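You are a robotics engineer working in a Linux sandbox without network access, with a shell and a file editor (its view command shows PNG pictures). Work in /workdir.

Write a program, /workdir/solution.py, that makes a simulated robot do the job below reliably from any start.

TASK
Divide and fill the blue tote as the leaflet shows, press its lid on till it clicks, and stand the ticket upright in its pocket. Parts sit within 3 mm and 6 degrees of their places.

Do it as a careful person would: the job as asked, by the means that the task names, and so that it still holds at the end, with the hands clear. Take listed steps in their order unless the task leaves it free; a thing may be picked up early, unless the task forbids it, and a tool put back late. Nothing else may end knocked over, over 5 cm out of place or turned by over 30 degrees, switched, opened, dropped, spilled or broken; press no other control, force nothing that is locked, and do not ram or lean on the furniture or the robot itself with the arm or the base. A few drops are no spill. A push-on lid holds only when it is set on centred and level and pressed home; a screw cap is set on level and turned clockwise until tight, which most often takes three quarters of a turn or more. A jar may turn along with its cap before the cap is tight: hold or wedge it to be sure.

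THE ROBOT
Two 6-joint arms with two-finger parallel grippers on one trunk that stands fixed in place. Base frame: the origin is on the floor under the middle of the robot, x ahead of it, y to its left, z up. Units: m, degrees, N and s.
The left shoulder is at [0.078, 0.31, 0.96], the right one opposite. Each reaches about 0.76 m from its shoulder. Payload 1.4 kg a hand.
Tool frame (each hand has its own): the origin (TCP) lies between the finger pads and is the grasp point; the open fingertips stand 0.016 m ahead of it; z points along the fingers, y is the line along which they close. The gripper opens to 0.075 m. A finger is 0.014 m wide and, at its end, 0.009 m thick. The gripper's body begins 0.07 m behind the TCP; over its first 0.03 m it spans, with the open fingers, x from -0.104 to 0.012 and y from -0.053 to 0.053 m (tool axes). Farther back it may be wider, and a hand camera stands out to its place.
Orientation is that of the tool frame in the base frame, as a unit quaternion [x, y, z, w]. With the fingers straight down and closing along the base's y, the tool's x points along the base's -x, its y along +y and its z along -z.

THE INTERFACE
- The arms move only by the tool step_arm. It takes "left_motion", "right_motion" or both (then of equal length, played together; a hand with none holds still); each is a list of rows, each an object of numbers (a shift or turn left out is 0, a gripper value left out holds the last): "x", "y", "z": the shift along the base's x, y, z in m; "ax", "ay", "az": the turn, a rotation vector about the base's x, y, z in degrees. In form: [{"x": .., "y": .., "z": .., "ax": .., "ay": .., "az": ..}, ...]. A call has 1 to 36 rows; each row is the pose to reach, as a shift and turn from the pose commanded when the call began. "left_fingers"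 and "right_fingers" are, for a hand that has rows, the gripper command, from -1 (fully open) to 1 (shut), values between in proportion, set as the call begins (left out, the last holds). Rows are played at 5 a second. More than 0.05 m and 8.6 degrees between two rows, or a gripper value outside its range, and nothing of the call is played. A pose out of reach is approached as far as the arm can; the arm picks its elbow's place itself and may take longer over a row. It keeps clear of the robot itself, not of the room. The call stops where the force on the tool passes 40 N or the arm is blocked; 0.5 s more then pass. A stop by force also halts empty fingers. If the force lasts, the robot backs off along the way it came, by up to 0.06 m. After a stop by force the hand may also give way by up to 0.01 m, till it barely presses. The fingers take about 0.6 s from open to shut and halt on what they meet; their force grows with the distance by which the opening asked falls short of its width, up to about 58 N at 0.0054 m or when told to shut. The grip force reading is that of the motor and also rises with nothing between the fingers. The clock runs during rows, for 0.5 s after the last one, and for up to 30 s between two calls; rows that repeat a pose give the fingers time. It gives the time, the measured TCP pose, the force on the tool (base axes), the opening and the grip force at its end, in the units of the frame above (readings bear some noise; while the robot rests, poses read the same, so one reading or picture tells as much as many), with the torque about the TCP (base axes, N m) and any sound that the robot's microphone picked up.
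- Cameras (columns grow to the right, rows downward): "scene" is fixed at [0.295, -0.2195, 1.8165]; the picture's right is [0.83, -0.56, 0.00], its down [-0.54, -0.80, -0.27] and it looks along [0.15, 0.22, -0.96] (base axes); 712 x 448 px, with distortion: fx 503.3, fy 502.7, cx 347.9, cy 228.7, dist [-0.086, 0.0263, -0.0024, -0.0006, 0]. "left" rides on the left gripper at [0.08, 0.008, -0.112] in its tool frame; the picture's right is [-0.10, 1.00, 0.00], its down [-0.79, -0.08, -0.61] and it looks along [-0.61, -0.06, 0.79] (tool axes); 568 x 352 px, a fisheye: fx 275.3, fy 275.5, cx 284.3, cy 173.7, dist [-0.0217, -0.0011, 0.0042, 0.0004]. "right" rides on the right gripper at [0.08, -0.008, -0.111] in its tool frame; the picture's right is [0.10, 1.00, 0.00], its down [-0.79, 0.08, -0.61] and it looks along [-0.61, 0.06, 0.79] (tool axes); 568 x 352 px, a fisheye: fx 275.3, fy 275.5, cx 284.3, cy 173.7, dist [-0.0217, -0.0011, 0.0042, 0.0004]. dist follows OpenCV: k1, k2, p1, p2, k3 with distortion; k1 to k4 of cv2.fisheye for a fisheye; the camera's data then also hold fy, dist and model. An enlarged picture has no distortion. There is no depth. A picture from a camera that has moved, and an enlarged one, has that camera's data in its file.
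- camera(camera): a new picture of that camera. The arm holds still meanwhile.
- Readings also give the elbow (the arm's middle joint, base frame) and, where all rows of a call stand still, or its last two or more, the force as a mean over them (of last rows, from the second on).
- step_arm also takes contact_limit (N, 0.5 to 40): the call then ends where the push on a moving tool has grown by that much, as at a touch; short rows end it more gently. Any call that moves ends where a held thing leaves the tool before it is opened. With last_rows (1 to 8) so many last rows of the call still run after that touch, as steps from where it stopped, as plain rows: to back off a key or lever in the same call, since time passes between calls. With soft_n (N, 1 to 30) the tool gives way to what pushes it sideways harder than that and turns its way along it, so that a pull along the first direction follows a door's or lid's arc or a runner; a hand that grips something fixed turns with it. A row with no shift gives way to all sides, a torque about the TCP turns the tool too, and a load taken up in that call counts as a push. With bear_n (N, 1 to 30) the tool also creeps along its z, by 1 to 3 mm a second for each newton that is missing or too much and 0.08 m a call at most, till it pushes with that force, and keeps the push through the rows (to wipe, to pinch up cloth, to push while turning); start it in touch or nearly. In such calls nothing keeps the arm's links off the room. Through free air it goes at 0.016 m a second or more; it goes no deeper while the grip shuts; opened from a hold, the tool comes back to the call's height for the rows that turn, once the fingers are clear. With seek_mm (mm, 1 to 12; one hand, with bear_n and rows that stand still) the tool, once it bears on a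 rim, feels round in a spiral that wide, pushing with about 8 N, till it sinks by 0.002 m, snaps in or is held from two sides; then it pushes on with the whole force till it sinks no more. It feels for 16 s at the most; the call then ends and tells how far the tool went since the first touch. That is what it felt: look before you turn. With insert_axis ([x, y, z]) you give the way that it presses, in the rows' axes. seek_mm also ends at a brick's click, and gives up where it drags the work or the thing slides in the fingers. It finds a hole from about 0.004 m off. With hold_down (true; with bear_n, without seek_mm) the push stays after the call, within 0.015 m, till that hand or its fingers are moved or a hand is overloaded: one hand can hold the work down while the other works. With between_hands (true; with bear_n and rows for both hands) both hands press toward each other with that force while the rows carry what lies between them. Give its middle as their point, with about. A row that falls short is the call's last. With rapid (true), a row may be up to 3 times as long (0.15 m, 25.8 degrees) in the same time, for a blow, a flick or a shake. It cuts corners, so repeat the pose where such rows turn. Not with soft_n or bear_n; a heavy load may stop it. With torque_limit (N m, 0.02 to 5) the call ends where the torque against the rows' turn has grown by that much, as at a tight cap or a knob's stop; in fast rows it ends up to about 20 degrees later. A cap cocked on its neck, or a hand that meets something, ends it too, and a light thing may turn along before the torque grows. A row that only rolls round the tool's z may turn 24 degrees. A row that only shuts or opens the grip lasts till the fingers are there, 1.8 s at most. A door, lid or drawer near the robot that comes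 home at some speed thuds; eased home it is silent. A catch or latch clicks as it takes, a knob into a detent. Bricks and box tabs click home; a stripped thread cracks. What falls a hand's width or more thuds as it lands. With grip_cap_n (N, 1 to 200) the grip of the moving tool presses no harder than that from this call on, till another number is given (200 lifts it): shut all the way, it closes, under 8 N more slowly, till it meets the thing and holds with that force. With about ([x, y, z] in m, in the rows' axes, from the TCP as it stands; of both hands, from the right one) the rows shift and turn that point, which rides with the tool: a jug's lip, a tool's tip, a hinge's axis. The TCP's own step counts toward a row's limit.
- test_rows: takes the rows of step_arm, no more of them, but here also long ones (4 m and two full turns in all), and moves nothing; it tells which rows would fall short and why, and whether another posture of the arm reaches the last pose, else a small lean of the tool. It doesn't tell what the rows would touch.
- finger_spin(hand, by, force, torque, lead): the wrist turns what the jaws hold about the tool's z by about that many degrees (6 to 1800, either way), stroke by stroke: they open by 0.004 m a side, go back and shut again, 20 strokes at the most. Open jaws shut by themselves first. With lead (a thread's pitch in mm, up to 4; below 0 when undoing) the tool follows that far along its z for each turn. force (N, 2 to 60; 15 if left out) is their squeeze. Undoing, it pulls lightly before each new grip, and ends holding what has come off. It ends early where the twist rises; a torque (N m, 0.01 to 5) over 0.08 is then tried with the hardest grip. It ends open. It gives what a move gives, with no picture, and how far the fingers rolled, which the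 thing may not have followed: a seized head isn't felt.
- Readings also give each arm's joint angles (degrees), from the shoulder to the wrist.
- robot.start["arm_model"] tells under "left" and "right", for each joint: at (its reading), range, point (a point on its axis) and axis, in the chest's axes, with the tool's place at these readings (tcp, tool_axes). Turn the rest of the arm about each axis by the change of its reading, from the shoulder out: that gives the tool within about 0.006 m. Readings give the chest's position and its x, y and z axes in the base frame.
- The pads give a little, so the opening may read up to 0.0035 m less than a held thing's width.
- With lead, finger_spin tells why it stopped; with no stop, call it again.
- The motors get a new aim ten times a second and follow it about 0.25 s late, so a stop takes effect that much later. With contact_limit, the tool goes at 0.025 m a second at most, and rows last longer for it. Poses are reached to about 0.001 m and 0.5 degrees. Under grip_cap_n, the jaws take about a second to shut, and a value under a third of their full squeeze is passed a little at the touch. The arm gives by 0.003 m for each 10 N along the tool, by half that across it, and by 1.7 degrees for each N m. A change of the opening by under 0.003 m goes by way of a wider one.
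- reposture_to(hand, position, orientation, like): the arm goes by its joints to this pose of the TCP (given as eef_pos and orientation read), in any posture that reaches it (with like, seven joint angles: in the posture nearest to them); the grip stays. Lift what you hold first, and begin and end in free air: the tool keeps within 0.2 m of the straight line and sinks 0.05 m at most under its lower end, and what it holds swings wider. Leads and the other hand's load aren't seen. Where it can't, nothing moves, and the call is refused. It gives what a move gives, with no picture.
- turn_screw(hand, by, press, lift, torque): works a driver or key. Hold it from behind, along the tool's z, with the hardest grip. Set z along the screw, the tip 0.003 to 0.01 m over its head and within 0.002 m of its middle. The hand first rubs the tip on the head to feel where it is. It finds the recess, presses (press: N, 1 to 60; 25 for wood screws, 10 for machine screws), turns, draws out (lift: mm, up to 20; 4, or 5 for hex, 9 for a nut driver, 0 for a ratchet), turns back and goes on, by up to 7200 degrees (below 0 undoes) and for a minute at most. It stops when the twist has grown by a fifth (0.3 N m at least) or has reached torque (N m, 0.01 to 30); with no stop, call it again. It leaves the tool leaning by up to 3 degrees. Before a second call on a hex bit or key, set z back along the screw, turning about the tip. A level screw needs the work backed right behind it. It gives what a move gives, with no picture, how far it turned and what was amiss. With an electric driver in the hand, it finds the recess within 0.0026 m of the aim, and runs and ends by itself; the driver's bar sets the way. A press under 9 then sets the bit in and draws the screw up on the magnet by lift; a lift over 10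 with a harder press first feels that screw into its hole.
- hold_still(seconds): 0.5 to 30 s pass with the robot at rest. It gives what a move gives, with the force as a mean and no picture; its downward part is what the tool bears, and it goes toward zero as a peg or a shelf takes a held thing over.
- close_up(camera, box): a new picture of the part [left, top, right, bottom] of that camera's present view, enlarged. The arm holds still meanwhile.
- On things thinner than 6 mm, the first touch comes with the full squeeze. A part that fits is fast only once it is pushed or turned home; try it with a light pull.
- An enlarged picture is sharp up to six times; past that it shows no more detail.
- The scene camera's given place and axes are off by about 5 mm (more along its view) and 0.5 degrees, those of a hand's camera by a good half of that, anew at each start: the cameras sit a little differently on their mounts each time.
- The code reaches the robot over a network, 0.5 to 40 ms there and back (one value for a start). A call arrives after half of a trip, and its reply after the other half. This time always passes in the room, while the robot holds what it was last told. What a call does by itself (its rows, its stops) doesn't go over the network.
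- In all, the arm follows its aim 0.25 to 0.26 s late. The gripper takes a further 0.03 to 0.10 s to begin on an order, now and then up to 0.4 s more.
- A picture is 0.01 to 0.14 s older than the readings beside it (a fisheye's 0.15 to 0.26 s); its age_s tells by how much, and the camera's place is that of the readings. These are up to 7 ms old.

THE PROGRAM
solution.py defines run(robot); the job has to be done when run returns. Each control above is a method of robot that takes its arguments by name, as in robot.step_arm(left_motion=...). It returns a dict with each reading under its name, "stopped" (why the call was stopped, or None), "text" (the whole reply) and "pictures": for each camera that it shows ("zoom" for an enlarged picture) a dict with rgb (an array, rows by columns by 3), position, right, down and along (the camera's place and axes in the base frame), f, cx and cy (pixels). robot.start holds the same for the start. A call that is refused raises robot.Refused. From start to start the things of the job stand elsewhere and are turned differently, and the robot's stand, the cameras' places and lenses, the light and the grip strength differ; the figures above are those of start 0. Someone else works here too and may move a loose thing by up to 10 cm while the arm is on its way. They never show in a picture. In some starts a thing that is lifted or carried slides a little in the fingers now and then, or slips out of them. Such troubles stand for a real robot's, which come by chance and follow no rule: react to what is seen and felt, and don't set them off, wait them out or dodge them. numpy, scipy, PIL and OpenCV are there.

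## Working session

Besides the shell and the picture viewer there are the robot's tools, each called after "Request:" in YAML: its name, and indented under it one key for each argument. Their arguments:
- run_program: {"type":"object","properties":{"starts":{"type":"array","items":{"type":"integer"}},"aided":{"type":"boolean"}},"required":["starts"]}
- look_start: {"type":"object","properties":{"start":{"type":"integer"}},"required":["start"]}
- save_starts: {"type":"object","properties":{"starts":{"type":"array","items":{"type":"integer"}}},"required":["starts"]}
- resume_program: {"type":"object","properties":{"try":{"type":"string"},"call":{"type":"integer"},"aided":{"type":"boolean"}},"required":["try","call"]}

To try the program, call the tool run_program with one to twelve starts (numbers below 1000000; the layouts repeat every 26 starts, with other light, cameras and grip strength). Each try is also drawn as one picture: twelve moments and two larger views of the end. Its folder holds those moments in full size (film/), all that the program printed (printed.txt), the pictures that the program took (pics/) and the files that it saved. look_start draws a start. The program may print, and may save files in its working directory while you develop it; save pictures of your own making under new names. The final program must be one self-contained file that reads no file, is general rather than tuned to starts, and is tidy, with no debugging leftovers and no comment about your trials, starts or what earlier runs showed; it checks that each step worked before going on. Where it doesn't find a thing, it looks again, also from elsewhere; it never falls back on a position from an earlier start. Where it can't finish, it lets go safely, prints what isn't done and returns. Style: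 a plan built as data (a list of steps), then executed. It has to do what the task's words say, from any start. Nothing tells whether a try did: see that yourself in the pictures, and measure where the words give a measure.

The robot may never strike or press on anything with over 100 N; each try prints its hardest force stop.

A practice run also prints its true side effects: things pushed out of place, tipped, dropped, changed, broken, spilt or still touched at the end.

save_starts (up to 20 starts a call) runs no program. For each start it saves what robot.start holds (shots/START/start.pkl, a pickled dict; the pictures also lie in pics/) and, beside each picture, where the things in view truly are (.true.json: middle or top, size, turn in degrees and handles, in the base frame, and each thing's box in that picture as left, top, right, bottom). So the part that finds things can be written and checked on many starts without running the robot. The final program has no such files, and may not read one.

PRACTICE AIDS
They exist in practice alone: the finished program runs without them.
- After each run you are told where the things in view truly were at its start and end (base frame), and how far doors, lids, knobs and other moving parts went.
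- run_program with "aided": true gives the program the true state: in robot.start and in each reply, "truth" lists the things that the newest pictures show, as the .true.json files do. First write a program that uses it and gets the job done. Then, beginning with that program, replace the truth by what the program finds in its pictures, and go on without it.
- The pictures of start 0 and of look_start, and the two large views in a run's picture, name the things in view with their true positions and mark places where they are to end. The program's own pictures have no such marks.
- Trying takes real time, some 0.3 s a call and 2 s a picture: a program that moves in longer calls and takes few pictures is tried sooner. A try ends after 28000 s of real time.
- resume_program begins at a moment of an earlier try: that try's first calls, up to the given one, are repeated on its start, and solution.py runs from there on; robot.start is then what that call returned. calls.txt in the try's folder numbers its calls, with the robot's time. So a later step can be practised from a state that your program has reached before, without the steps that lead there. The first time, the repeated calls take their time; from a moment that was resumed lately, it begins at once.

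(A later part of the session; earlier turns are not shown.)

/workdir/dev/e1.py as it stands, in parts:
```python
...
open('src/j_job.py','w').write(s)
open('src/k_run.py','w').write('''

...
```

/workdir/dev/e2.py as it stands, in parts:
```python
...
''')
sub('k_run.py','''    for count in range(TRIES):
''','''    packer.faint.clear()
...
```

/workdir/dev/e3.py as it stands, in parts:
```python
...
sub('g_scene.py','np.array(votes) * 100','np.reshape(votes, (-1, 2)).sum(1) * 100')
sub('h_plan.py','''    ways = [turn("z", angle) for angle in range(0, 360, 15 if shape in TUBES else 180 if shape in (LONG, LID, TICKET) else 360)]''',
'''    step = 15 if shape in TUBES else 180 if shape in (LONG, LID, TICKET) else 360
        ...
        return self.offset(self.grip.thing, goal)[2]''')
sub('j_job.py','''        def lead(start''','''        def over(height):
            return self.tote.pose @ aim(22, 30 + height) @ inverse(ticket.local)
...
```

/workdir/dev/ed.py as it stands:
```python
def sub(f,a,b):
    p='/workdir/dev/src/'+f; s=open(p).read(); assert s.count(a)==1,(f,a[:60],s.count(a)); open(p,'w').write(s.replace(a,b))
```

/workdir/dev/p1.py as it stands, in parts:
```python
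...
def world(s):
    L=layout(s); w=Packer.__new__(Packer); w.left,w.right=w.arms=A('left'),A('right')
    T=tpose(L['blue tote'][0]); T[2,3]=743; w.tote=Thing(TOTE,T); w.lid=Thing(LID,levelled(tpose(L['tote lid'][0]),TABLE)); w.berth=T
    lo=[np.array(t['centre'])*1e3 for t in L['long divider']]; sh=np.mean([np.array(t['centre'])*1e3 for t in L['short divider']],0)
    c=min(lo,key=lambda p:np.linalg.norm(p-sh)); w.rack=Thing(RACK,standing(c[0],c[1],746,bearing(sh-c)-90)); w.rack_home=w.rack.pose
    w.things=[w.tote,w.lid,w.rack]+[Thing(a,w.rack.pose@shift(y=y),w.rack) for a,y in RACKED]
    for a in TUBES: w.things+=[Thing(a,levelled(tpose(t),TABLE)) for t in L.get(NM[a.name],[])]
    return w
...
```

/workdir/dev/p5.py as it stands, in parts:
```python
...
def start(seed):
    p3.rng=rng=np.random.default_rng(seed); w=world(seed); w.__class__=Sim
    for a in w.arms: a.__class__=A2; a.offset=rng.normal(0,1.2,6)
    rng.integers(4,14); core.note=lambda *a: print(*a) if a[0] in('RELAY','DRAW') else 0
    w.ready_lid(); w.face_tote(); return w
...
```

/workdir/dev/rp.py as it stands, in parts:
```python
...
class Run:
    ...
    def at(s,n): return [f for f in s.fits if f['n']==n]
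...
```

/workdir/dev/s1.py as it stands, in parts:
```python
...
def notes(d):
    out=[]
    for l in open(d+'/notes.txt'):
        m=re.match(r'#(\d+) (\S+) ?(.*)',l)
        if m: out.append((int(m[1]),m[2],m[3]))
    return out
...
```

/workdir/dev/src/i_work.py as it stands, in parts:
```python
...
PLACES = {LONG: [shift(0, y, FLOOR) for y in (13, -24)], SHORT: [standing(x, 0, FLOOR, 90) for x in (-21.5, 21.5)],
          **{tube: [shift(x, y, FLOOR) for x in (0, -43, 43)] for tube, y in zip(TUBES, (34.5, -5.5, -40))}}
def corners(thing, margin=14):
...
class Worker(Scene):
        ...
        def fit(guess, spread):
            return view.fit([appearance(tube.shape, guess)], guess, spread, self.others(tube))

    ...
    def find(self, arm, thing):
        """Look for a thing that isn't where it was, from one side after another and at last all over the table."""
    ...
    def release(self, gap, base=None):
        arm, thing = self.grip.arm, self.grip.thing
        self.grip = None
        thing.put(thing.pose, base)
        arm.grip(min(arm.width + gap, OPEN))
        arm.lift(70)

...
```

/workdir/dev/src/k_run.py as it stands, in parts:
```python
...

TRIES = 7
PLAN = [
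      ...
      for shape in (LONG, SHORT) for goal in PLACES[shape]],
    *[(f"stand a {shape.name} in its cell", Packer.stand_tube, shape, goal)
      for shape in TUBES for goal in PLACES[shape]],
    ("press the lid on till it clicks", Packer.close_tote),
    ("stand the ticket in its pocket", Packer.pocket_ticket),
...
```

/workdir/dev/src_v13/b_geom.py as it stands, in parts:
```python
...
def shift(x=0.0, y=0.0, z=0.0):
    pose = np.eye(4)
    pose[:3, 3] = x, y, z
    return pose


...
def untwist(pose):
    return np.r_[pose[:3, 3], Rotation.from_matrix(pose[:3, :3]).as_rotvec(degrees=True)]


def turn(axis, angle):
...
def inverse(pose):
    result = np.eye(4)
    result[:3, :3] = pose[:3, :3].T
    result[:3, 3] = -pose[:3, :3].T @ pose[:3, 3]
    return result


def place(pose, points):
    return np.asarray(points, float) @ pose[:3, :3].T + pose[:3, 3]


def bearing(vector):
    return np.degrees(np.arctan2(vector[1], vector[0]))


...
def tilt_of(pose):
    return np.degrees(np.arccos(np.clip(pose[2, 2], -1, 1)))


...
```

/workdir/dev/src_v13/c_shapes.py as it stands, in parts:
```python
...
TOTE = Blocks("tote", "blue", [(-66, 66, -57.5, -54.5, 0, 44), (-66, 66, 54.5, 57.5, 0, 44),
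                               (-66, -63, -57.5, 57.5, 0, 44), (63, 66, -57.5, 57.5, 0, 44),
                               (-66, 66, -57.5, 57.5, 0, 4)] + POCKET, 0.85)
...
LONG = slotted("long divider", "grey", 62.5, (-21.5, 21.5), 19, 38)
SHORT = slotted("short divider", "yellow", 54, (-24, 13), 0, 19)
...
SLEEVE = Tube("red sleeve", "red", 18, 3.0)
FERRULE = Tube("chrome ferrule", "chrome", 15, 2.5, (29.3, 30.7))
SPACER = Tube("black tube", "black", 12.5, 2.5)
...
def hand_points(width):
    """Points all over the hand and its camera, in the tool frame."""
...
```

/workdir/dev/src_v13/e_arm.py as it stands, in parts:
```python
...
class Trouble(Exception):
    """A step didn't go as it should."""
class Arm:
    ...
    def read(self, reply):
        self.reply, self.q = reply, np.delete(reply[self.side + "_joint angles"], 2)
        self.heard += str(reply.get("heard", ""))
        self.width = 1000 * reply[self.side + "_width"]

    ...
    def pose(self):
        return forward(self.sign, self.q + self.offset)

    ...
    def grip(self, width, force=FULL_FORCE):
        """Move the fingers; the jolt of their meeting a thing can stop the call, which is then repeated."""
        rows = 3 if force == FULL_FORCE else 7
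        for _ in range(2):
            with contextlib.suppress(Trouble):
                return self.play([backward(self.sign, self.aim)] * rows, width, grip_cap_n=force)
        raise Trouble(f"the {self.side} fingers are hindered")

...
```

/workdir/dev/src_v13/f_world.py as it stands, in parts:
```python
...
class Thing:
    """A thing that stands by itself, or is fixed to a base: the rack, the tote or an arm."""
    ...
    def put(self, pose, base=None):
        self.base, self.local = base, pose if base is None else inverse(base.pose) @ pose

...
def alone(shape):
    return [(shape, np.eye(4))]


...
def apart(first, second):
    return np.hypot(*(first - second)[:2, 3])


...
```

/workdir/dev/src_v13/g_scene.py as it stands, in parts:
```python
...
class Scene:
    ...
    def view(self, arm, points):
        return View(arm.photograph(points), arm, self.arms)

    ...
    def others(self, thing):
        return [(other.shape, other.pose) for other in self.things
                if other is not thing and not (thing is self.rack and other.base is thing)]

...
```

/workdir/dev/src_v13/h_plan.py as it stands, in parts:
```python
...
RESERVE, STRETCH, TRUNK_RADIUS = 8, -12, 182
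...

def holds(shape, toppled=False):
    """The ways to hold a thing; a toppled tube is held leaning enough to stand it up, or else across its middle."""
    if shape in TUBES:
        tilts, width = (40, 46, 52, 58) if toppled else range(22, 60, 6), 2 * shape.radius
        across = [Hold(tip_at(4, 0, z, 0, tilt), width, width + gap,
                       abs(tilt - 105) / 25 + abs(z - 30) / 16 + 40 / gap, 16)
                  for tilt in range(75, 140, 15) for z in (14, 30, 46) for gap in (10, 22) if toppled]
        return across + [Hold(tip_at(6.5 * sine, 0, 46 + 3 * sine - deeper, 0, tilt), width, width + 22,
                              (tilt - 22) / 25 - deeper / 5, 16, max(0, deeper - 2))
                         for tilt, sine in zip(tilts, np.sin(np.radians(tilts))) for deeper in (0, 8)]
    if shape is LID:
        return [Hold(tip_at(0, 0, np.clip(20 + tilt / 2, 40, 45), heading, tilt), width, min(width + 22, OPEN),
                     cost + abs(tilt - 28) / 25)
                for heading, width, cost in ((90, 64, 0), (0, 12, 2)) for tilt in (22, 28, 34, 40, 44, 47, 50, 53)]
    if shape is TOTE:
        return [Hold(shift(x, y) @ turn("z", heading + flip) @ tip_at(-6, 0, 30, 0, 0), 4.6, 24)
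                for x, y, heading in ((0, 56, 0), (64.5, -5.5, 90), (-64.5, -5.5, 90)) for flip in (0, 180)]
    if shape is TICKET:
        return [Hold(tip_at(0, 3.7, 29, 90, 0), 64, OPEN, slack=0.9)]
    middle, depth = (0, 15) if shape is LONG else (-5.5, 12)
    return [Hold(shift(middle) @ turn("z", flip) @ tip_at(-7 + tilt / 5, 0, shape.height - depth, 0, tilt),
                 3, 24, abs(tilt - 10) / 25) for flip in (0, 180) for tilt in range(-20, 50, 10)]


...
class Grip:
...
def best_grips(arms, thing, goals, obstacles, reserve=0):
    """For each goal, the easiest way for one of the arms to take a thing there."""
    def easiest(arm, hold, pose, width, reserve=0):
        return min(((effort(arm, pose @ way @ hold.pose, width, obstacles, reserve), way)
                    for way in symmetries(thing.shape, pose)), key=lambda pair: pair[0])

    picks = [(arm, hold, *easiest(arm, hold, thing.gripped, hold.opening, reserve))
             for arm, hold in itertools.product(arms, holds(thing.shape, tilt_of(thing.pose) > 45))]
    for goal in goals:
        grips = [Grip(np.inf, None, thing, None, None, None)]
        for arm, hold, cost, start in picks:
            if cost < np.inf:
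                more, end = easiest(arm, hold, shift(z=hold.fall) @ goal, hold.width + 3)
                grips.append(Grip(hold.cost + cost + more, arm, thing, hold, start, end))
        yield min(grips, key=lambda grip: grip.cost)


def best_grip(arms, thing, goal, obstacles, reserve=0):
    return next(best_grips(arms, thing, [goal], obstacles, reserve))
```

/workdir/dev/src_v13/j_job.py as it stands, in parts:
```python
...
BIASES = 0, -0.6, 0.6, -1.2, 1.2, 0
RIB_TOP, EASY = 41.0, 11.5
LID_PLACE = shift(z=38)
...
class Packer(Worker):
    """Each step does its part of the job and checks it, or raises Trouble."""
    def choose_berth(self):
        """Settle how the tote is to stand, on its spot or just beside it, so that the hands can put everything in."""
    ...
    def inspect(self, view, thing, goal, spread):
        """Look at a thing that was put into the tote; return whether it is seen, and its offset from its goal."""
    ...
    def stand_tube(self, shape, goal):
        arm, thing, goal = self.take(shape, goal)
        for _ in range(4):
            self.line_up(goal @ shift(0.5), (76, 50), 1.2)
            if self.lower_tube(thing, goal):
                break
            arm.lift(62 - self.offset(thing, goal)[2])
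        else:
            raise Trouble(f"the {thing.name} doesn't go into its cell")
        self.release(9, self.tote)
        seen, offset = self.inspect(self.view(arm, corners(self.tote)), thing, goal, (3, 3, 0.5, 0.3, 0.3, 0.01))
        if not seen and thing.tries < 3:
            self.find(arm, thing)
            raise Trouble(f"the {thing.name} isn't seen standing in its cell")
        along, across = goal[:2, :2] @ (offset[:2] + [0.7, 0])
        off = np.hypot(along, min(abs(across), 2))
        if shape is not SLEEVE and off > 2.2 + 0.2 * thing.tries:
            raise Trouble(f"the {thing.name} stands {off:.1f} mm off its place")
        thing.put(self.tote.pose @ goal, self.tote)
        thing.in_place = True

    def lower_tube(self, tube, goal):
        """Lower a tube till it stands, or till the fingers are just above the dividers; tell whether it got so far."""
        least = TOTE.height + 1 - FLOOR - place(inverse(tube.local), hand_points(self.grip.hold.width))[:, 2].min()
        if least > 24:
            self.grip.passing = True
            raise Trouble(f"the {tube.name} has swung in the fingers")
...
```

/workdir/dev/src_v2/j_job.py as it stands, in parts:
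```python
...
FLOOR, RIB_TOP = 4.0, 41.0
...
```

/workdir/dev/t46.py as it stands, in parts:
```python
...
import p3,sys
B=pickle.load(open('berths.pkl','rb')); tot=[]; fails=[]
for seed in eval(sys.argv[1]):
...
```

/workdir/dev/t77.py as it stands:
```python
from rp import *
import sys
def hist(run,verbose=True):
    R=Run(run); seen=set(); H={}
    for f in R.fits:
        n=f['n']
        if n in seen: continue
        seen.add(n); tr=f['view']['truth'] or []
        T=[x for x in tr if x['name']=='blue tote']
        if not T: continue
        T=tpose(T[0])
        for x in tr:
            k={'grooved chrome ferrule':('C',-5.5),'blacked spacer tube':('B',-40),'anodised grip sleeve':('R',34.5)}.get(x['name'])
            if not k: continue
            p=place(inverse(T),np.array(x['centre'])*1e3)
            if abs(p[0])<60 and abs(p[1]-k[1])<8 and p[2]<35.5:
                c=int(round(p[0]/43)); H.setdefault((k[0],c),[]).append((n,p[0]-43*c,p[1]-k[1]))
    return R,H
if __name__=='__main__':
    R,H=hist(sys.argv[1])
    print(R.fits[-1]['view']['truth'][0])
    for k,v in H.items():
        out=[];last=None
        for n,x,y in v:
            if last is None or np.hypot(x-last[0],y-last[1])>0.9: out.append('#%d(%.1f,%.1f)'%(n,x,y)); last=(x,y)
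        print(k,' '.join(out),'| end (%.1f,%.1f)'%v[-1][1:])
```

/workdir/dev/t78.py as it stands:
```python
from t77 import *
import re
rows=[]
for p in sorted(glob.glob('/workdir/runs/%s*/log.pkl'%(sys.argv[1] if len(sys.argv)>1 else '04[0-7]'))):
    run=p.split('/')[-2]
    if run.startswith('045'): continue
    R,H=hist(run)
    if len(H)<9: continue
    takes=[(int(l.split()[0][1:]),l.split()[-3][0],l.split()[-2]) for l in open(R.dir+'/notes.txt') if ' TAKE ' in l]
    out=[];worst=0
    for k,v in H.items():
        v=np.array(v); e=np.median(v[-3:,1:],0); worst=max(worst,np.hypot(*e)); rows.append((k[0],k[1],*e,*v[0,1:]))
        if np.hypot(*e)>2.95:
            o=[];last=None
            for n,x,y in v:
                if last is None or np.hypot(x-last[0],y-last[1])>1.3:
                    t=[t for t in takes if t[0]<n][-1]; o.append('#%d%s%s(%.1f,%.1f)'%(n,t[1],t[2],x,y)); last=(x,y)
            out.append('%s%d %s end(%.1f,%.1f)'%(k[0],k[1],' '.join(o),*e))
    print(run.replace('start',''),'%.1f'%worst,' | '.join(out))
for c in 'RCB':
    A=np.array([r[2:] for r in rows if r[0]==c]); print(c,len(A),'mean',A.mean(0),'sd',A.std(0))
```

```bash
cd /workdir/dev; python3 - <<'EOF'
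from ed import sub
sub('h_plan.py','''def holds(shape, toppled=False):
    """The ways to hold a thing; a toppled tube is held leaning enough to stand it up, or else across its middle."""''','''def holds(shape, toppled=False, play=22):
    """The ways to hold a thing; a toppled tube is held leaning enough to stand it up, or else across its middle."""''')
sub('h_plan.py','''0, tilt), width, width + 22,
                              (tilt - 22)''','''0, tilt), width, width + play,
                              (tilt - 22)''')
sub('h_plan.py','''    picks = [(arm, hold, *easiest(arm, hold, thing.gripped, hold.opening, reserve))
             for arm, hold in itertools.product(arms, holds(thing.shape, tilt_of(thing.pose) > 45))]''','''    ways = holds(thing.shape, tilt_of(thing.pose) > 45, 10 if thing.base else 22)
    picks = [(arm, hold, *easiest(arm, hold, thing.gripped, hold.opening, reserve))
             for arm, hold in itertools.product(arms, ways)]''')
EOF
cat > p11.py <<'EOF'
from p1 import *
import os
B=pickle.load(open('berths.pkl','rb')); print(type(B), len(B))
for s in range(26):
    w=world(s); w.choose_berth(); w.tote.put(w.berth); out=[]
    w.things=[w.tote,w.lid,w.rack]
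    for shape in (LONG,SHORT,SLEEVE,FERRULE,SPACER):
        row=[Thing(shape,w.tote.pose@g,w.tote) for g in PLACES[shape]]; w.things+=row
        if shape in (FERRULE,SPACER):
          for i,dx in ((0,-5),(0,5),(1,4),(2,-4),(1,-4),(2,4)):
            t=row[i]; t.local=shift(dx)@PLACES[shape][i]
            g=best_grip(w.arms,t,w.tote.pose@PLACES[shape][i],w.others(t))
            out.append('   --      ' if g.cost==np.inf else '%s%2d %4.0f/%-4.0f'%(g.arm.side[0],round(180-tilt_of(g.hold.pose)),bearing((g.start@g.hold.pose)[:,0]),bearing((g.end@g.hold.pose)[:,0])))
            t.local=PLACES[shape][i]
          out.append('|')
    print(s,*out,flush=True)
EOF
time python3 p11.py
```

```text
<class 'dict'> 26
0 r22 -135/-90  r22  -45/-90  r28  -45/-90  r28 -135/-90  r22  -90/-90  r22  -90/-90  | r22 -135/-90  l22  135/-90  l22  135/-105 r34 -135/-90  r22  -90/-90  r22  -90/-90  |
1 r28 -135/-90  r34  -45/-90  r28  -45/-90  r28 -135/-90  r22  -90/-90  l22  135/120  | r22 -135/-90  l22  135/90   l22  135/105  r34 -135/-105 r22  -90/-90  r22  -90/-105 |
2 r22 -135/-90  r22  -45/-90  r28  -45/-90  r28 -135/-90  r22  -90/-90  r22 -120/-90  | r22 -135/-90  l22  135/90   l22  135/120  r34 -135/-105 r22  -90/-90  r22  -90/-105 |
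3 r22 -135/-90  r22  -45/-90  r28  -45/-90  r28 -135/-90  r22  -90/-90  r22 -120/-90  | r22 -135/-90  l22  135/90   l22  135/120  r34 -135/-105 r22  -90/-90  r22  -90/-105 |
4 r34   45/90   l22  -45/90   l22  -45/60   r28   45/90   l22   45/60   r28   90/90   | l22   45/75   l28  -45/75   l34  -45/-60  l22   45/60   l22   60/60   l22   75/60   |
5 r28 -135/-90  l34  135/90   l22  135/90   l22 -135/120  r28  -90/-90  l22  135/120  | r28 -135/-90  l22  135/105  l22  135/120  r34 -135/-120 r22 -105/-105 r28 -105/-105 |
6 r34   45/90   l22  -45/90   r28  135/90   r28   45/90   r22   45/90   r22  135/90   | r22   45/90   r22  135/90   r22  135/75   r22   45/90   r22   75/75   r22   90/90   |
7    --       r22  -45/-90  r28  -45/-90  r28 -135/-90  r22  -90/-90  r22 -120/-90  |    --       l22  135/90   l22  135/120     --       r22  -75/-75  r22 -105/-105 |
8 r22 -135/-90  r28  -45/-90  r28  -45/-90  r28 -135/-90  r22  -90/-90  l22  135/120  | r22 -135/-90  l22  135/90   l22  135/105  r34 -135/-105 r22  -90/-90  r22  -90/-105 |
9 l22 -135/90   l34  135/90   l22  135/90   l22 -135/120  r34  -90/-90  l22  135/120  | r28 -135/-105 l22  135/105  l22  135/120  r34 -135/-120 r22 -105/-105 l22  120/120  |
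10 r28 -135/-90  l34  135/90   r28  -45/-90  r28 -135/-90  r22  -90/-90  l22  135/120  | r28 -135/-90  l22  135/105  l22  135/120  r34 -135/-120 r22 -105/-105 r22 -105/-105 |
11 r22 -135/-90  r22  -45/-90  r28  -45/-90  r28 -135/-90  r22  -90/-90  r22 -120/-90  |    --       l22  135/90   l22  135/105  r34 -135/-105 r22  -90/-90  r22  -90/-105 |
12 r34   45/90   l22  -45/90   r28  135/90   r28   45/90   r22   45/90   r22  135/90   | r28   45/90   r28  135/90   r28  135/90   l22   45/60   r22   75/75   r22   90/90   |
13    --       r22  -45/-90  r28  -45/-90  r22 -135/-90  r22  -90/-90  r22 -120/-90  |    --       l22  135/90   l22  135/120     --       l22  120/120  r22 -105/-105 |
14 r34   45/90   l22  -45/90   r28  135/90   r28   45/90   r22   45/90   r22  135/90   | r22   45/90   r22  135/90   r22  135/90   r22   45/90   r22   90/90   r22   90/90   |
15    --       r22  -45/-90  r28  -45/-90  r28 -135/-90  r22  -90/-90  r22 -120/-90  |    --       l22  135/90   l22  135/120  r34 -135/-105 r22  -90/-90  r22 -105/-105 |
16 r34   45/90   l22  -45/90   r28  135/90   r28   45/90   r22   45/90   r22  135/90   | r22   45/90   r22  135/90   r22  135/90   r22   45/90   r22   90/90   r22   90/90   |
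17 r34   45/90   l22  -45/90   r28  135/90   r28   45/90   r22   45/90   r22  135/90   | r22   45/90   r22  135/90   r22  135/75   r22   45/90   r22   75/75   r22   90/90   |
18 r22 -135/-90  r22  -45/-90  r28  -45/-90  r28 -135/-90  r22  -90/-90  r22 -120/-90  | r22 -135/-90  l22  135/105  l22  135/120  r34 -135/-105 r22  -90/-90  r22 -105/-105 |
Still running in the background as job /tmp/bash_jobs.1000/dc11d186ae06 (pid 6767).
```

```bash
cd /workdir/dev; kill -- -$(cat /tmp/bash_jobs.1000/dc11d186ae06/pid); cat > t82.py <<'EOF'
from t77 import *
import re
K={'chrome':'C','black':'B'}; SHP={'C':FERRULE,'B':SPACER}
rows=[]
for p in sorted(glob.glob('/workdir/runs/%s*/log.pkl'%(sys.argv[1] if len(sys.argv)>1 else '04[0-7]'))):
    run=p.split('/')[-2]
    if run.startswith('045'): continue
    R,H=hist(run); last={}
    if len(H)<9: continue
    for l in open(R.dir+'/notes.txt'):
        w=l.split()
        if len(w)>2 and w[1]=='PLACED' and w[2] in K: last[K[w[2]]]=int(w[0][1:])
    for k,n in last.items():
        F=R.at(n); T=[f for f in F if f['name']=='tote'][-1]['pose']; f=F[-1]; v=R.view(f); out=[]
        head=bearing((inverse(T)@v.arm.pose)[:,0])
        for g,c in zip(PLACES[SHP[k]],(0,-1,1)):
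            O=[(s,P) for s,P in f['O']+[(SHP[k],f['guess'])] if not (s is SHP[k] and apart(P,T@g)<15)]
            m=v.fit(alone(SHP[k]),T@g,(3,3,.5,.3,.3,.01),O); e=untwist(inverse(T@g)@m.pose)[:2]
            tr=np.array(H[(k,c)]); a=tr[tr[:,0]>=n]; t=np.median(a[:3,1:],0) if len(a) else tr[-1,1:]
            rows.append((k,c,m.score,m.points,*e,*t,head)); 
            if m.score<.45 or m.points<60 or abs(e[0]-t[0])>1.3 or np.hypot(*t)>2.9 or np.hypot(e[0],min(2,abs(e[1])))>2.6: print(run,k,c,'head %.0f score %.2f %d'%(head,m.score,m.points),'seen',e.round(1),'true',t.round(1))
pickle.dump(rows,open('/tmp/t82.pkl','wb'))
for k in 'CB':
    for c in (0,-1,1):
        A=np.array([r[2:] for r in rows if r[:2]==(k,c)]); d=A[:,2:4]-A[:,4:6]; d[:,1]*=np.sign(A[:,6])
        print(k,c,len(A),'score',A[:,0].mean().round(2),A[:,0].min().round(2),'pts',A[:,1].min(),'err',d.mean(0),d.std(0))
EOF
time python3 t82.py
```

```text
040_start20 C 0 head 90 score 0.65 147 seen [ 0.7 -0.9] true [ 0.7 -3.1]
040_start25 C 0 head 90 score 0.65 140 seen [ 3.6 -1.1] true [ 3.9 -1.7]
040_start9 B -1 head 120 score 0.60 124 seen [1.8 2. ] true [1.6 1.2]
041_start202 B 1 head 120 score 0.43 125 seen [-0.5 -0.5] true [ 0.1 -0.7]
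041_start205 C 0 head -90 score 0.68 144 seen [-4.1 -0.2] true [-4.4  0.9]
041_start205 B 0 head -120 score 0.66 122 seen [-2.3 -1.5] true [-2.1 -0.2]
042_start207 C 0 head 90 score 0.73 140 seen [-3.4 -0.1] true [-3.8 -1.3]
042_start210 C 0 head -90 score 0.71 164 seen [-4.1  1. ] true [-4.8  1.6]
042_start211 C 0 head -90 score 0.72 158 seen [-3.8 -0.1] true [-4.2  0.7]
042_start212 B -1 head 60 score 0.44 120 seen [0.2 1.6] true [-0.1  1.1]
043_start206 C 0 head -90 score 0.62 132 seen [-3.1 -0.9] true [-4.1 -0.1]
043_start214 B 0 head 60 score 0.61 127 seen [ 0.1 -1.6] true [-1.4 -1.9]
043_start214 B -1 head 60 score 0.60 122 seen [ 1.7 -0.4] true [ 0.2 -0.3]
043_start215 C -1 head -90 score 0.55 137 seen [ 0.6 -2.5] true [-0.8 -2.2]
043_start217 B 0 head -120 score 0.63 124 seen [-3.  -0.4] true [-3.   1.4]
043_start219 B 1 head -60 score 0.50 118 seen [ 1.7 -0.8] true [0.3 0.3]
043_start220 C 0 head 90 score 0.67 137 seen [-4.6  1.5] true [-4.2  0.7]
044_start222 C 0 head 90 score 0.77 131 seen [ 4.1 -1.1] true [ 4.2 -1.4]
044_start223 C 0 head -90 score 0.72 158 seen [-4.4 -0.8] true [-5.   0.7]
044_start224 C 0 head 90 score 0.64 149 seen [ 0.7 -1.7] true [ 0.8 -3.1]
044_start226 B 1 head -120 score 0.63 126 seen [-2.2 -1.5] true [-1.3  0.5]
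046_start206 C 0 head -90 score 0.65 137 seen [-5. -1.] true [-6.3  0.4]
046_start229 C 0 head -90 score 0.69 155 seen [-4.3  0.7] true [-5.4  2.1]
047_start231 C 0 head -90 score 0.77 145 seen [-3.3 -0.3] true [-4.1 -0.1]
047_start231 B 0 head -120 score 0.53 123 seen [-3.5  0.5] true [-3.6  1.5]
047_start231 B 1 head -120 score 0.61 122 seen [-2.2  0.7] true [-2.2  2. ]
C 0 44 score 0.68 0.53 pts 119.0 err [0.25 0.92] [0.47 0.46]
C -1 44 score 0.61 0.53 pts 109.0 err [0.33 0.69] [0.46 0.56]
C 1 44 score 0.69 0.57 pts 120.0 err [0.01 0.85] [0.49 0.51]
B 0 44 score 0.64 0.53 pts 115.0 err [0.08 0.74] [0.51 0.46]
B -1 44 score 0.57 0.44 pts 114.0 err [0.16 0.77] [0.48 0.49]
B 1 44 score 0.63 0.43 pts 118.0 err [-0.02  0.82] [0.5  0.47]
real	0m43.224s
user	0m41.409s
sys	0m0.955s
```

```bash
cd /workdir/dev; python3 - <<'EOF'
import pickle,numpy as np
rows=pickle.load(open('/tmp/t81.pkl','rb'))
np.set_printoptions(precision=2,suppress=True)
for k in 'RCB':
  for side in 'lr':
   for sgn in (1,-1):
    rs=[r for r in rows if r['k']==k and r['side']==side and np.sign(r['head'])==sgn]
    if len(rs)<3: continue
    def gf(r,v): a=np.radians(r['head']+180); return np.array([[np.cos(a),np.sin(a)],[-np.sin(a),np.cos(a)]])@v[:2]
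    A=np.array([np.r_[gf(r,r['true']),r['last'][:2],gf(r,r['seen']),gf(r,r['jump'])] for r in rs])
    print(k,side,sgn,len(rs),'true',A[:,:2].mean(0),A[:,:2].std(0),'model before',A[:,2:4].mean(0),A[:,2:4].std(0),'seen',A[:,4:6].mean(0),'jump',A[:,6:].mean(0),'corr',np.round([np.corrcoef(A[:,0],A[:,2])[0,1],np.corrcoef(A[:,1],A[:,3])[0,1]],2), 'head',np.mean([abs(r['head']) for r in rs]).round())
EOF
python3 t78.py | tail -50
```

```text
R l 1 19 true [ 0.53 -0.28] [1.28 0.82] model before [ 1.55 -0.2 ] [0.41 0.35] seen [ 0.12 -0.06] jump [0.49 0.2 ] corr [ 0.38 -0.01] head 121.0
R l -1 58 true [-0.24 -0.6 ] [1.34 0.86] model before [ 1.58 -0.16] [0.58 0.68] seen [-1.09 -0.26] jump [0.44 0.32] corr [0.35 0.19] head 138.0
R r 1 40 true [0.81 0.13] [1.16 1.02] model before [1.54 0.15] [0.62 0.82] seen [-0.05  0.22] jump [ 0.15 -0.06] corr [0.5  0.13] head 97.0
R r -1 22 true [-0.01  0.46] [1.35 0.88] model before [ 1.63 -0.1 ] [0.97 0.83] seen [-0.43  0.48] jump [0.3  0.05] corr [0.52 0.54] head 114.0
C l 1 29 true [ 0.22 -0.23] [0.8  0.98] model before [1.4 0. ] [0.48 0.55] seen [-0.73 -0.09] jump [0.26 0.04] corr [0.55 0.47] head 112.0
C l -1 11 true [-0.5  -0.97] [0.86 1.25] model before [ 1.89 -0.91] [0.37 0.45] seen [-1.11 -0.83] jump [0.21 0.44] corr [0.68 0.7 ] head 99.0
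C r 1 46 true [1.42 0.53] [0.77 0.89] model before [1.25 0.21] [0.71 0.52] seen [0.39 0.51] jump [ 1.12 -0.2 ] corr [0.24 0.32] head 90.0
C r -1 53 true [0.5  0.48] [0.98 0.81] model before [1.52 0.18] [0.93 0.45] seen [-0.29  0.39] jump [ 1.16 -0.2 ] corr [0.42 0.19] head 91.0
B l 1 27 true [-0.44 -0.49] [0.69 0.89] model before [ 1.47 -0.16] [0.48 0.71] seen [-1.19 -0.42] jump [0.06 0.19] corr [0.43 0.75] head 98.0
B r 1 43 true [0.12 0.49] [0.98 1.16] model before [1.58 0.06] [0.76 0.67] seen [-0.57  0.5 ] jump [ 0.21 -0.21] corr [0.61 0.17] head 86.0
B r -1 65 true [-0.47  0.39] [1.09 0.79] model before [1.52 0.08] [0.77 0.57] seen [-1.44  0.26] jump [ 0.52 -0.45] corr [ 0.54 -0.12] head 101.0
040_20 2.3 
040_21 2.4 
040_22 2.8 
040_24 1.5 
040_25 4.2 C0 #310r28(0.7,-1.9) #331r28(3.9,-1.7) end(3.9,-1.7)
040_9 2.7 
041_200 2.7 
041_201 2.7 
041_202 2.7 
041_203 2.4 
041_205 4.5 C0 #241l22(0.7,1.2) #263l22(2.9,0.8) #286l34(-4.4,0.9) end(-4.4,0.9)
041_9 2.8 
042_207 3.0 C0 #251r28(0.7,-1.9) #307r22(-3.8,-1.3) end(-2.8,-1.0)
042_208 2.3 
042_209 1.8 
042_210 5.0 C0 #268r22(0.2,1.4) #295r22(3.6,0.1) #322r22(-4.8,1.6) end(-4.8,1.6)
042_211 4.2 C0 #280l22(-0.8,-0.6) #302r22(1.6,1.2) #327r22(-4.2,0.7) end(-4.2,0.7)
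042_212 3.2 R-1 #191l22(2.4,2.1) end(2.4,2.1)
043_204 2.8 
043_206 4.1 C0 #244l22(0.3,-1.0) #306r52(-4.1,-0.1) end(-4.1,-0.1)
043_213 2.0 
043_214 2.3 
043_215 2.2 
043_216 2.2 
043_217 3.3 B0 #331r28(-1.2,-1.2) #386r34(-3.0,1.4) end(-3.0,1.4)
043_219 2.1 
043_220 4.2 C0 #244r22(0.8,0.6) #270r22(4.4,0.7) #293r22(-4.2,0.7) end(-4.2,0.7)
044_215 2.3 
044_218 2.4 
044_221 2.6 
044_222 4.5 C0 #221r22(1.4,-1.4) #248r22(4.9,-2.1) end(4.2,-1.4)
044_223 5.0 C0 #223r22(-1.4,0.4) #297r22(-5.0,0.7) end(-5.0,0.7)
044_224 3.2 C0 #380r22(3.9,-2.3) #417r22(1.1,-1.7) #473r22(0.8,-3.1) end(0.8,-3.1)
044_225 2.5 
044_226 3.0 R0 #157r28(-1.8,2.4) end(-1.8,2.4)
046_206 5.4 C0 #251l22(1.0,0.3) #300r40(-6.3,0.4) end(-5.3,0.6)
046_215 2.1 
046_229 5.8 C0 #230l22(2.2,0.4) #258r28(-1.2,1.6) #309r28(-5.4,2.1) end(-5.4,2.1)
047_230 2.7 
047_231 4.1 C0 #241l22(0.0,0.0) #264l22(4.1,0.1) #297l34(-4.1,-0.1) end(-4.1,-0.1) | B0 #321l22(-1.1,0.0) #381r40(-3.6,1.5) end(-3.6,1.5)
047_232 3.1 R0 #169l22(1.3,-1.1) #205l40(-3.1,-0.3) end(-3.1,-0.3)
047_233 2.0 
047_234 3.4 R1 #236r22(-1.9,1.3) #480l0(-2.2,2.7) end(-2.2,2.7)
047_241 3.2 C0 #246r22(0.6,-3.1) #307l40(-0.7,-2.7) #436l0(-2.1,-2.4) end(-2.1,-2.4)
R 132 mean [-0.05 -0.35  0.1  -0.62] sd [1.14 1.18 1.01 1.19]
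C 132 mean [-0.41 -0.36  0.03 -0.43] sd [1.58 1.21 1.05 1.17]
B 132 mean [-0.21 -0.02 -0.18 -0.21] sd [1.05 1.04 1.   1.07]
```

```bash
cd /workdir/dev; python3 - <<'EOF'
from ed import sub
sub('j_job.py','''        self.release(9, self.tote)
        seen, offset = self.inspect(self.view(arm, corners(self.tote)), thing, goal, (3, 3, 0.5, 0.3, 0.3, 0.01))
        if not seen and thing.tries < 3:
            self.find(arm, thing)
            raise Trouble(f"the {thing.name} isn't seen standing in its cell")
        along, across = goal[:2, :2] @ (offset[:2] + [0.7, 0])
        off = np.hypot(along, min(abs(across), 2))
        if shape is not SLEEVE and off > 2.2 + 0.2 * thing.tries:
            raise Trouble(f"the {thing.name} stands {off:.1f} mm off its place")
        thing.put(self.tote.pose @ goal, self.tote)
        thing.in_place = True

    def lower_tube(self, tube, goal):
        """Lower a tube till it stands, or till the fingers are just above the dividers; tell whether it got so far."""
        least = TOTE.height + 1 - FLOOR - place(inverse(tube.local), hand_points(self.grip.hold.width))[:, 2].min()
        if least > 24:
''','''        self.release(7, self.tote)
        self.check_tube(arm, thing, goal)

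    def check_tube(self, arm, tube, goal):
        """See that a tube stands in its place; the goal's x points away from the camera, which sees it a bit near."""
        seen, offset = self.inspect(self.view(arm, corners(self.tote)), tube, goal, (3, 3, 0.5, 0.3, 0.3, 0.01))
        if not seen and tube.tries < 3:
            self.find(arm, tube)
            raise Trouble(f"the {tube.name} isn't seen standing in its cell")
        along, across = goal[:2, :2] @ (offset[:2] + [0.8, 0])
        off = np.hypot(along, min(abs(across), CELL_PLAY))
        if tube.shape is not SLEEVE and off > min(2.2 + 0.2 * tube.tries, 3):
            if tube.tries < 6 and self.easiest(tube.shape, goal, STRETCH).cost < np.inf:
                raise Trouble(f"the {tube.name} stands {off:.1f} mm off its place")
            print(f"A {tube.name} stays {off:.1f} mm off its place.")
        tube.put(self.tote.pose @ goal, self.tote)
        tube.in_place = True

    def true_up(self, shape, goal):
        """Look at a tube again once its row is full, and set it anew if a finger has pushed it aside."""
        tubes = [thing for thing in self.things if thing.shape is shape]
        if all(tube.in_place for tube in tubes):
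            arm = min(self.arms, key=lambda arm: apart(arm.pose, self.tote.pose))
            tube = min(tubes, key=lambda tube: apart(tube.pose, self.tote.pose @ goal))
            tube.in_place = False
            self.check_tube(arm, tube, goal @ turn("z", bearing(-(inverse(self.tote.pose) @ arm.pose)[:, 0])))
        else:
            self.stand_tube(shape, goal)

    def lower_tube(self, tube, goal):
        """Lower a tube till it stands, or till the fingers are just above the rim; tell whether it got so far."""
        least = TOTE.height + 4.5 - FLOOR - place(inverse(tube.local), hand_points(self.grip.hold.width))[:, 2].min()
        if least > 27:
''')
sub('j_job.py','RIB_TOP, EASY = 41.0, 11.5','RIB_TOP, CELL_PLAY, EASY = 41.0, 2.0, 11.5')
sub('k_run.py','''    *[(f"stand a {shape.name} in its cell", Packer.stand_tube, shape, goal)
      for shape in TUBES for goal in PLACES[shape]],
''','''    *[(words.format(shape.name), action, shape, goal) for shape in TUBES
      for words, action in (("stand a {} in its cell", Packer.stand_tube), ("true up a {}", Packer.true_up))
      for goal in PLACES[shape]],
''')
EOF
grep -n "def bearing" -A4 src/b_geom.py
```

```text
40:def bearing(vector):
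41-    return np.degrees(np.arctan2(vector[1], vector[0]))
42-
43-
44-def wrap(angle):
```

```bash
cd /workdir/dev; python3 - <<'EOF'
from ed import sub
sub('h_plan.py','def holds(shape, toppled=False, play=22):','def holds(shape, toppled=False, cramped=False):')
sub('h_plan.py','''0, tilt), width, width + play,
                              (tilt - 22) / 25 - deeper / 5, 16, max(0, deeper - 2))
                         for tilt, sine in zip(tilts, np.sin(np.radians(tilts))) for deeper in (0, 8)]''','''0, tilt), width, width + 22 - closer,
                              (tilt - 22) / 25 - deeper / 5 + closer / 8, 16, max(0, deeper - 2))
                         for tilt, sine in zip(tilts, np.sin(np.radians(tilts)))
                         for deeper, closer in ((0, 0), (0, 12) if cramped else (8, 0))]''')
sub('h_plan.py','''    ways = holds(thing.shape, tilt_of(thing.pose) > 45, 10 if thing.base else 22)
    picks = [(arm, hold, *easiest(arm, hold, thing.gripped, hold.opening, reserve))
             for arm, hold in itertools.product(arms, ways)]''','''    picks = [(arm, hold, *easiest(arm, hold, thing.gripped, hold.opening, reserve))
             for arm, hold in itertools.product(arms, holds(thing.shape, tilt_of(thing.pose) > 45, bool(thing.base)))]''')
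s=open('src/k_run.py').read()
a=s.index('TRIES = 7'); b=s.index('    ("press the lid on')
s=s[:a]+'''def at_each_place(shape, words, action):
    return [(words.format(shape.name), action, shape, goal) for goal in PLACES[shape]]


TRIES = 7
PLAN = [
    ("find the things on the table", Packer.survey),
    ("choose how the tote is to stand", Packer.choose_berth),
    ("turn the tote towards the left hand", Packer.face_tote),
    ("have the lid within reach", Packer.ready_lid),
    *at_each_place(LONG, "slot in a {}", Packer.slot_divider),
    *at_each_place(SHORT, "slot in a {}", Packer.slot_divider),
    *at_each_place(SLEEVE, "stand a {} in its cell", Packer.stand_tube),
    *at_each_place(FERRULE, "stand a {} in its cell", Packer.stand_tube),
    *at_each_place(FERRULE, "true up a {}", Packer.true_up),
    *at_each_place(SPACER, "stand a {} in its cell", Packer.stand_tube),
    *at_each_place(SPACER, "true up a {}", Packer.true_up),
'''+s[b:]
open('src/k_run.py','w').write(s)
EOF
sed -n 20,36p src/h_plan.py; sh build.sh xa.py; python3 lint.py | grep -v "unused local"
```

```text
    """The tool pose that puts the middle of the fingertips at a point."""
    return shift(x, y, z) @ pointing(heading, tilt) @ shift(z=-16)


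def holds(shape, toppled=False, cramped=False):
    """The ways to hold a thing; a toppled tube is held leaning enough to stand it up, or else across its middle."""
    if shape in TUBES:
        tilts, width = (40, 46, 52, 58) if toppled else range(22, 60, 6), 2 * shape.radius
        across = [Hold(tip_at(4, 0, z, 0, tilt), width, width + gap,
                       abs(tilt - 105) / 25 + abs(z - 30) / 16 + 40 / gap, 16)
                  for tilt in range(75, 140, 15) for z in (14, 30, 46) for gap in (10, 22) if toppled]
        return across + [Hold(tip_at(6.5 * sine, 0, 46 + 3 * sine - deeper, 0, tilt), width, width + 22 - closer,
                              (tilt - 22) / 25 - deeper / 5 + closer / 8, 16, max(0, deeper - 2))
                         for tilt, sine in zip(tilts, np.sin(np.radians(tilts)))
                         for deeper, closer in ((0, 0), (0, 12) if cramped else (8, 0))]
    if shape is LID:
        return [Hold(tip_at(0, 0, np.clip(20 + tilt / 2, 40, 45), heading, tilt), width, min(width + 22, OPEN),
1867 solution.py
unused globals ['save', 'restore']
```

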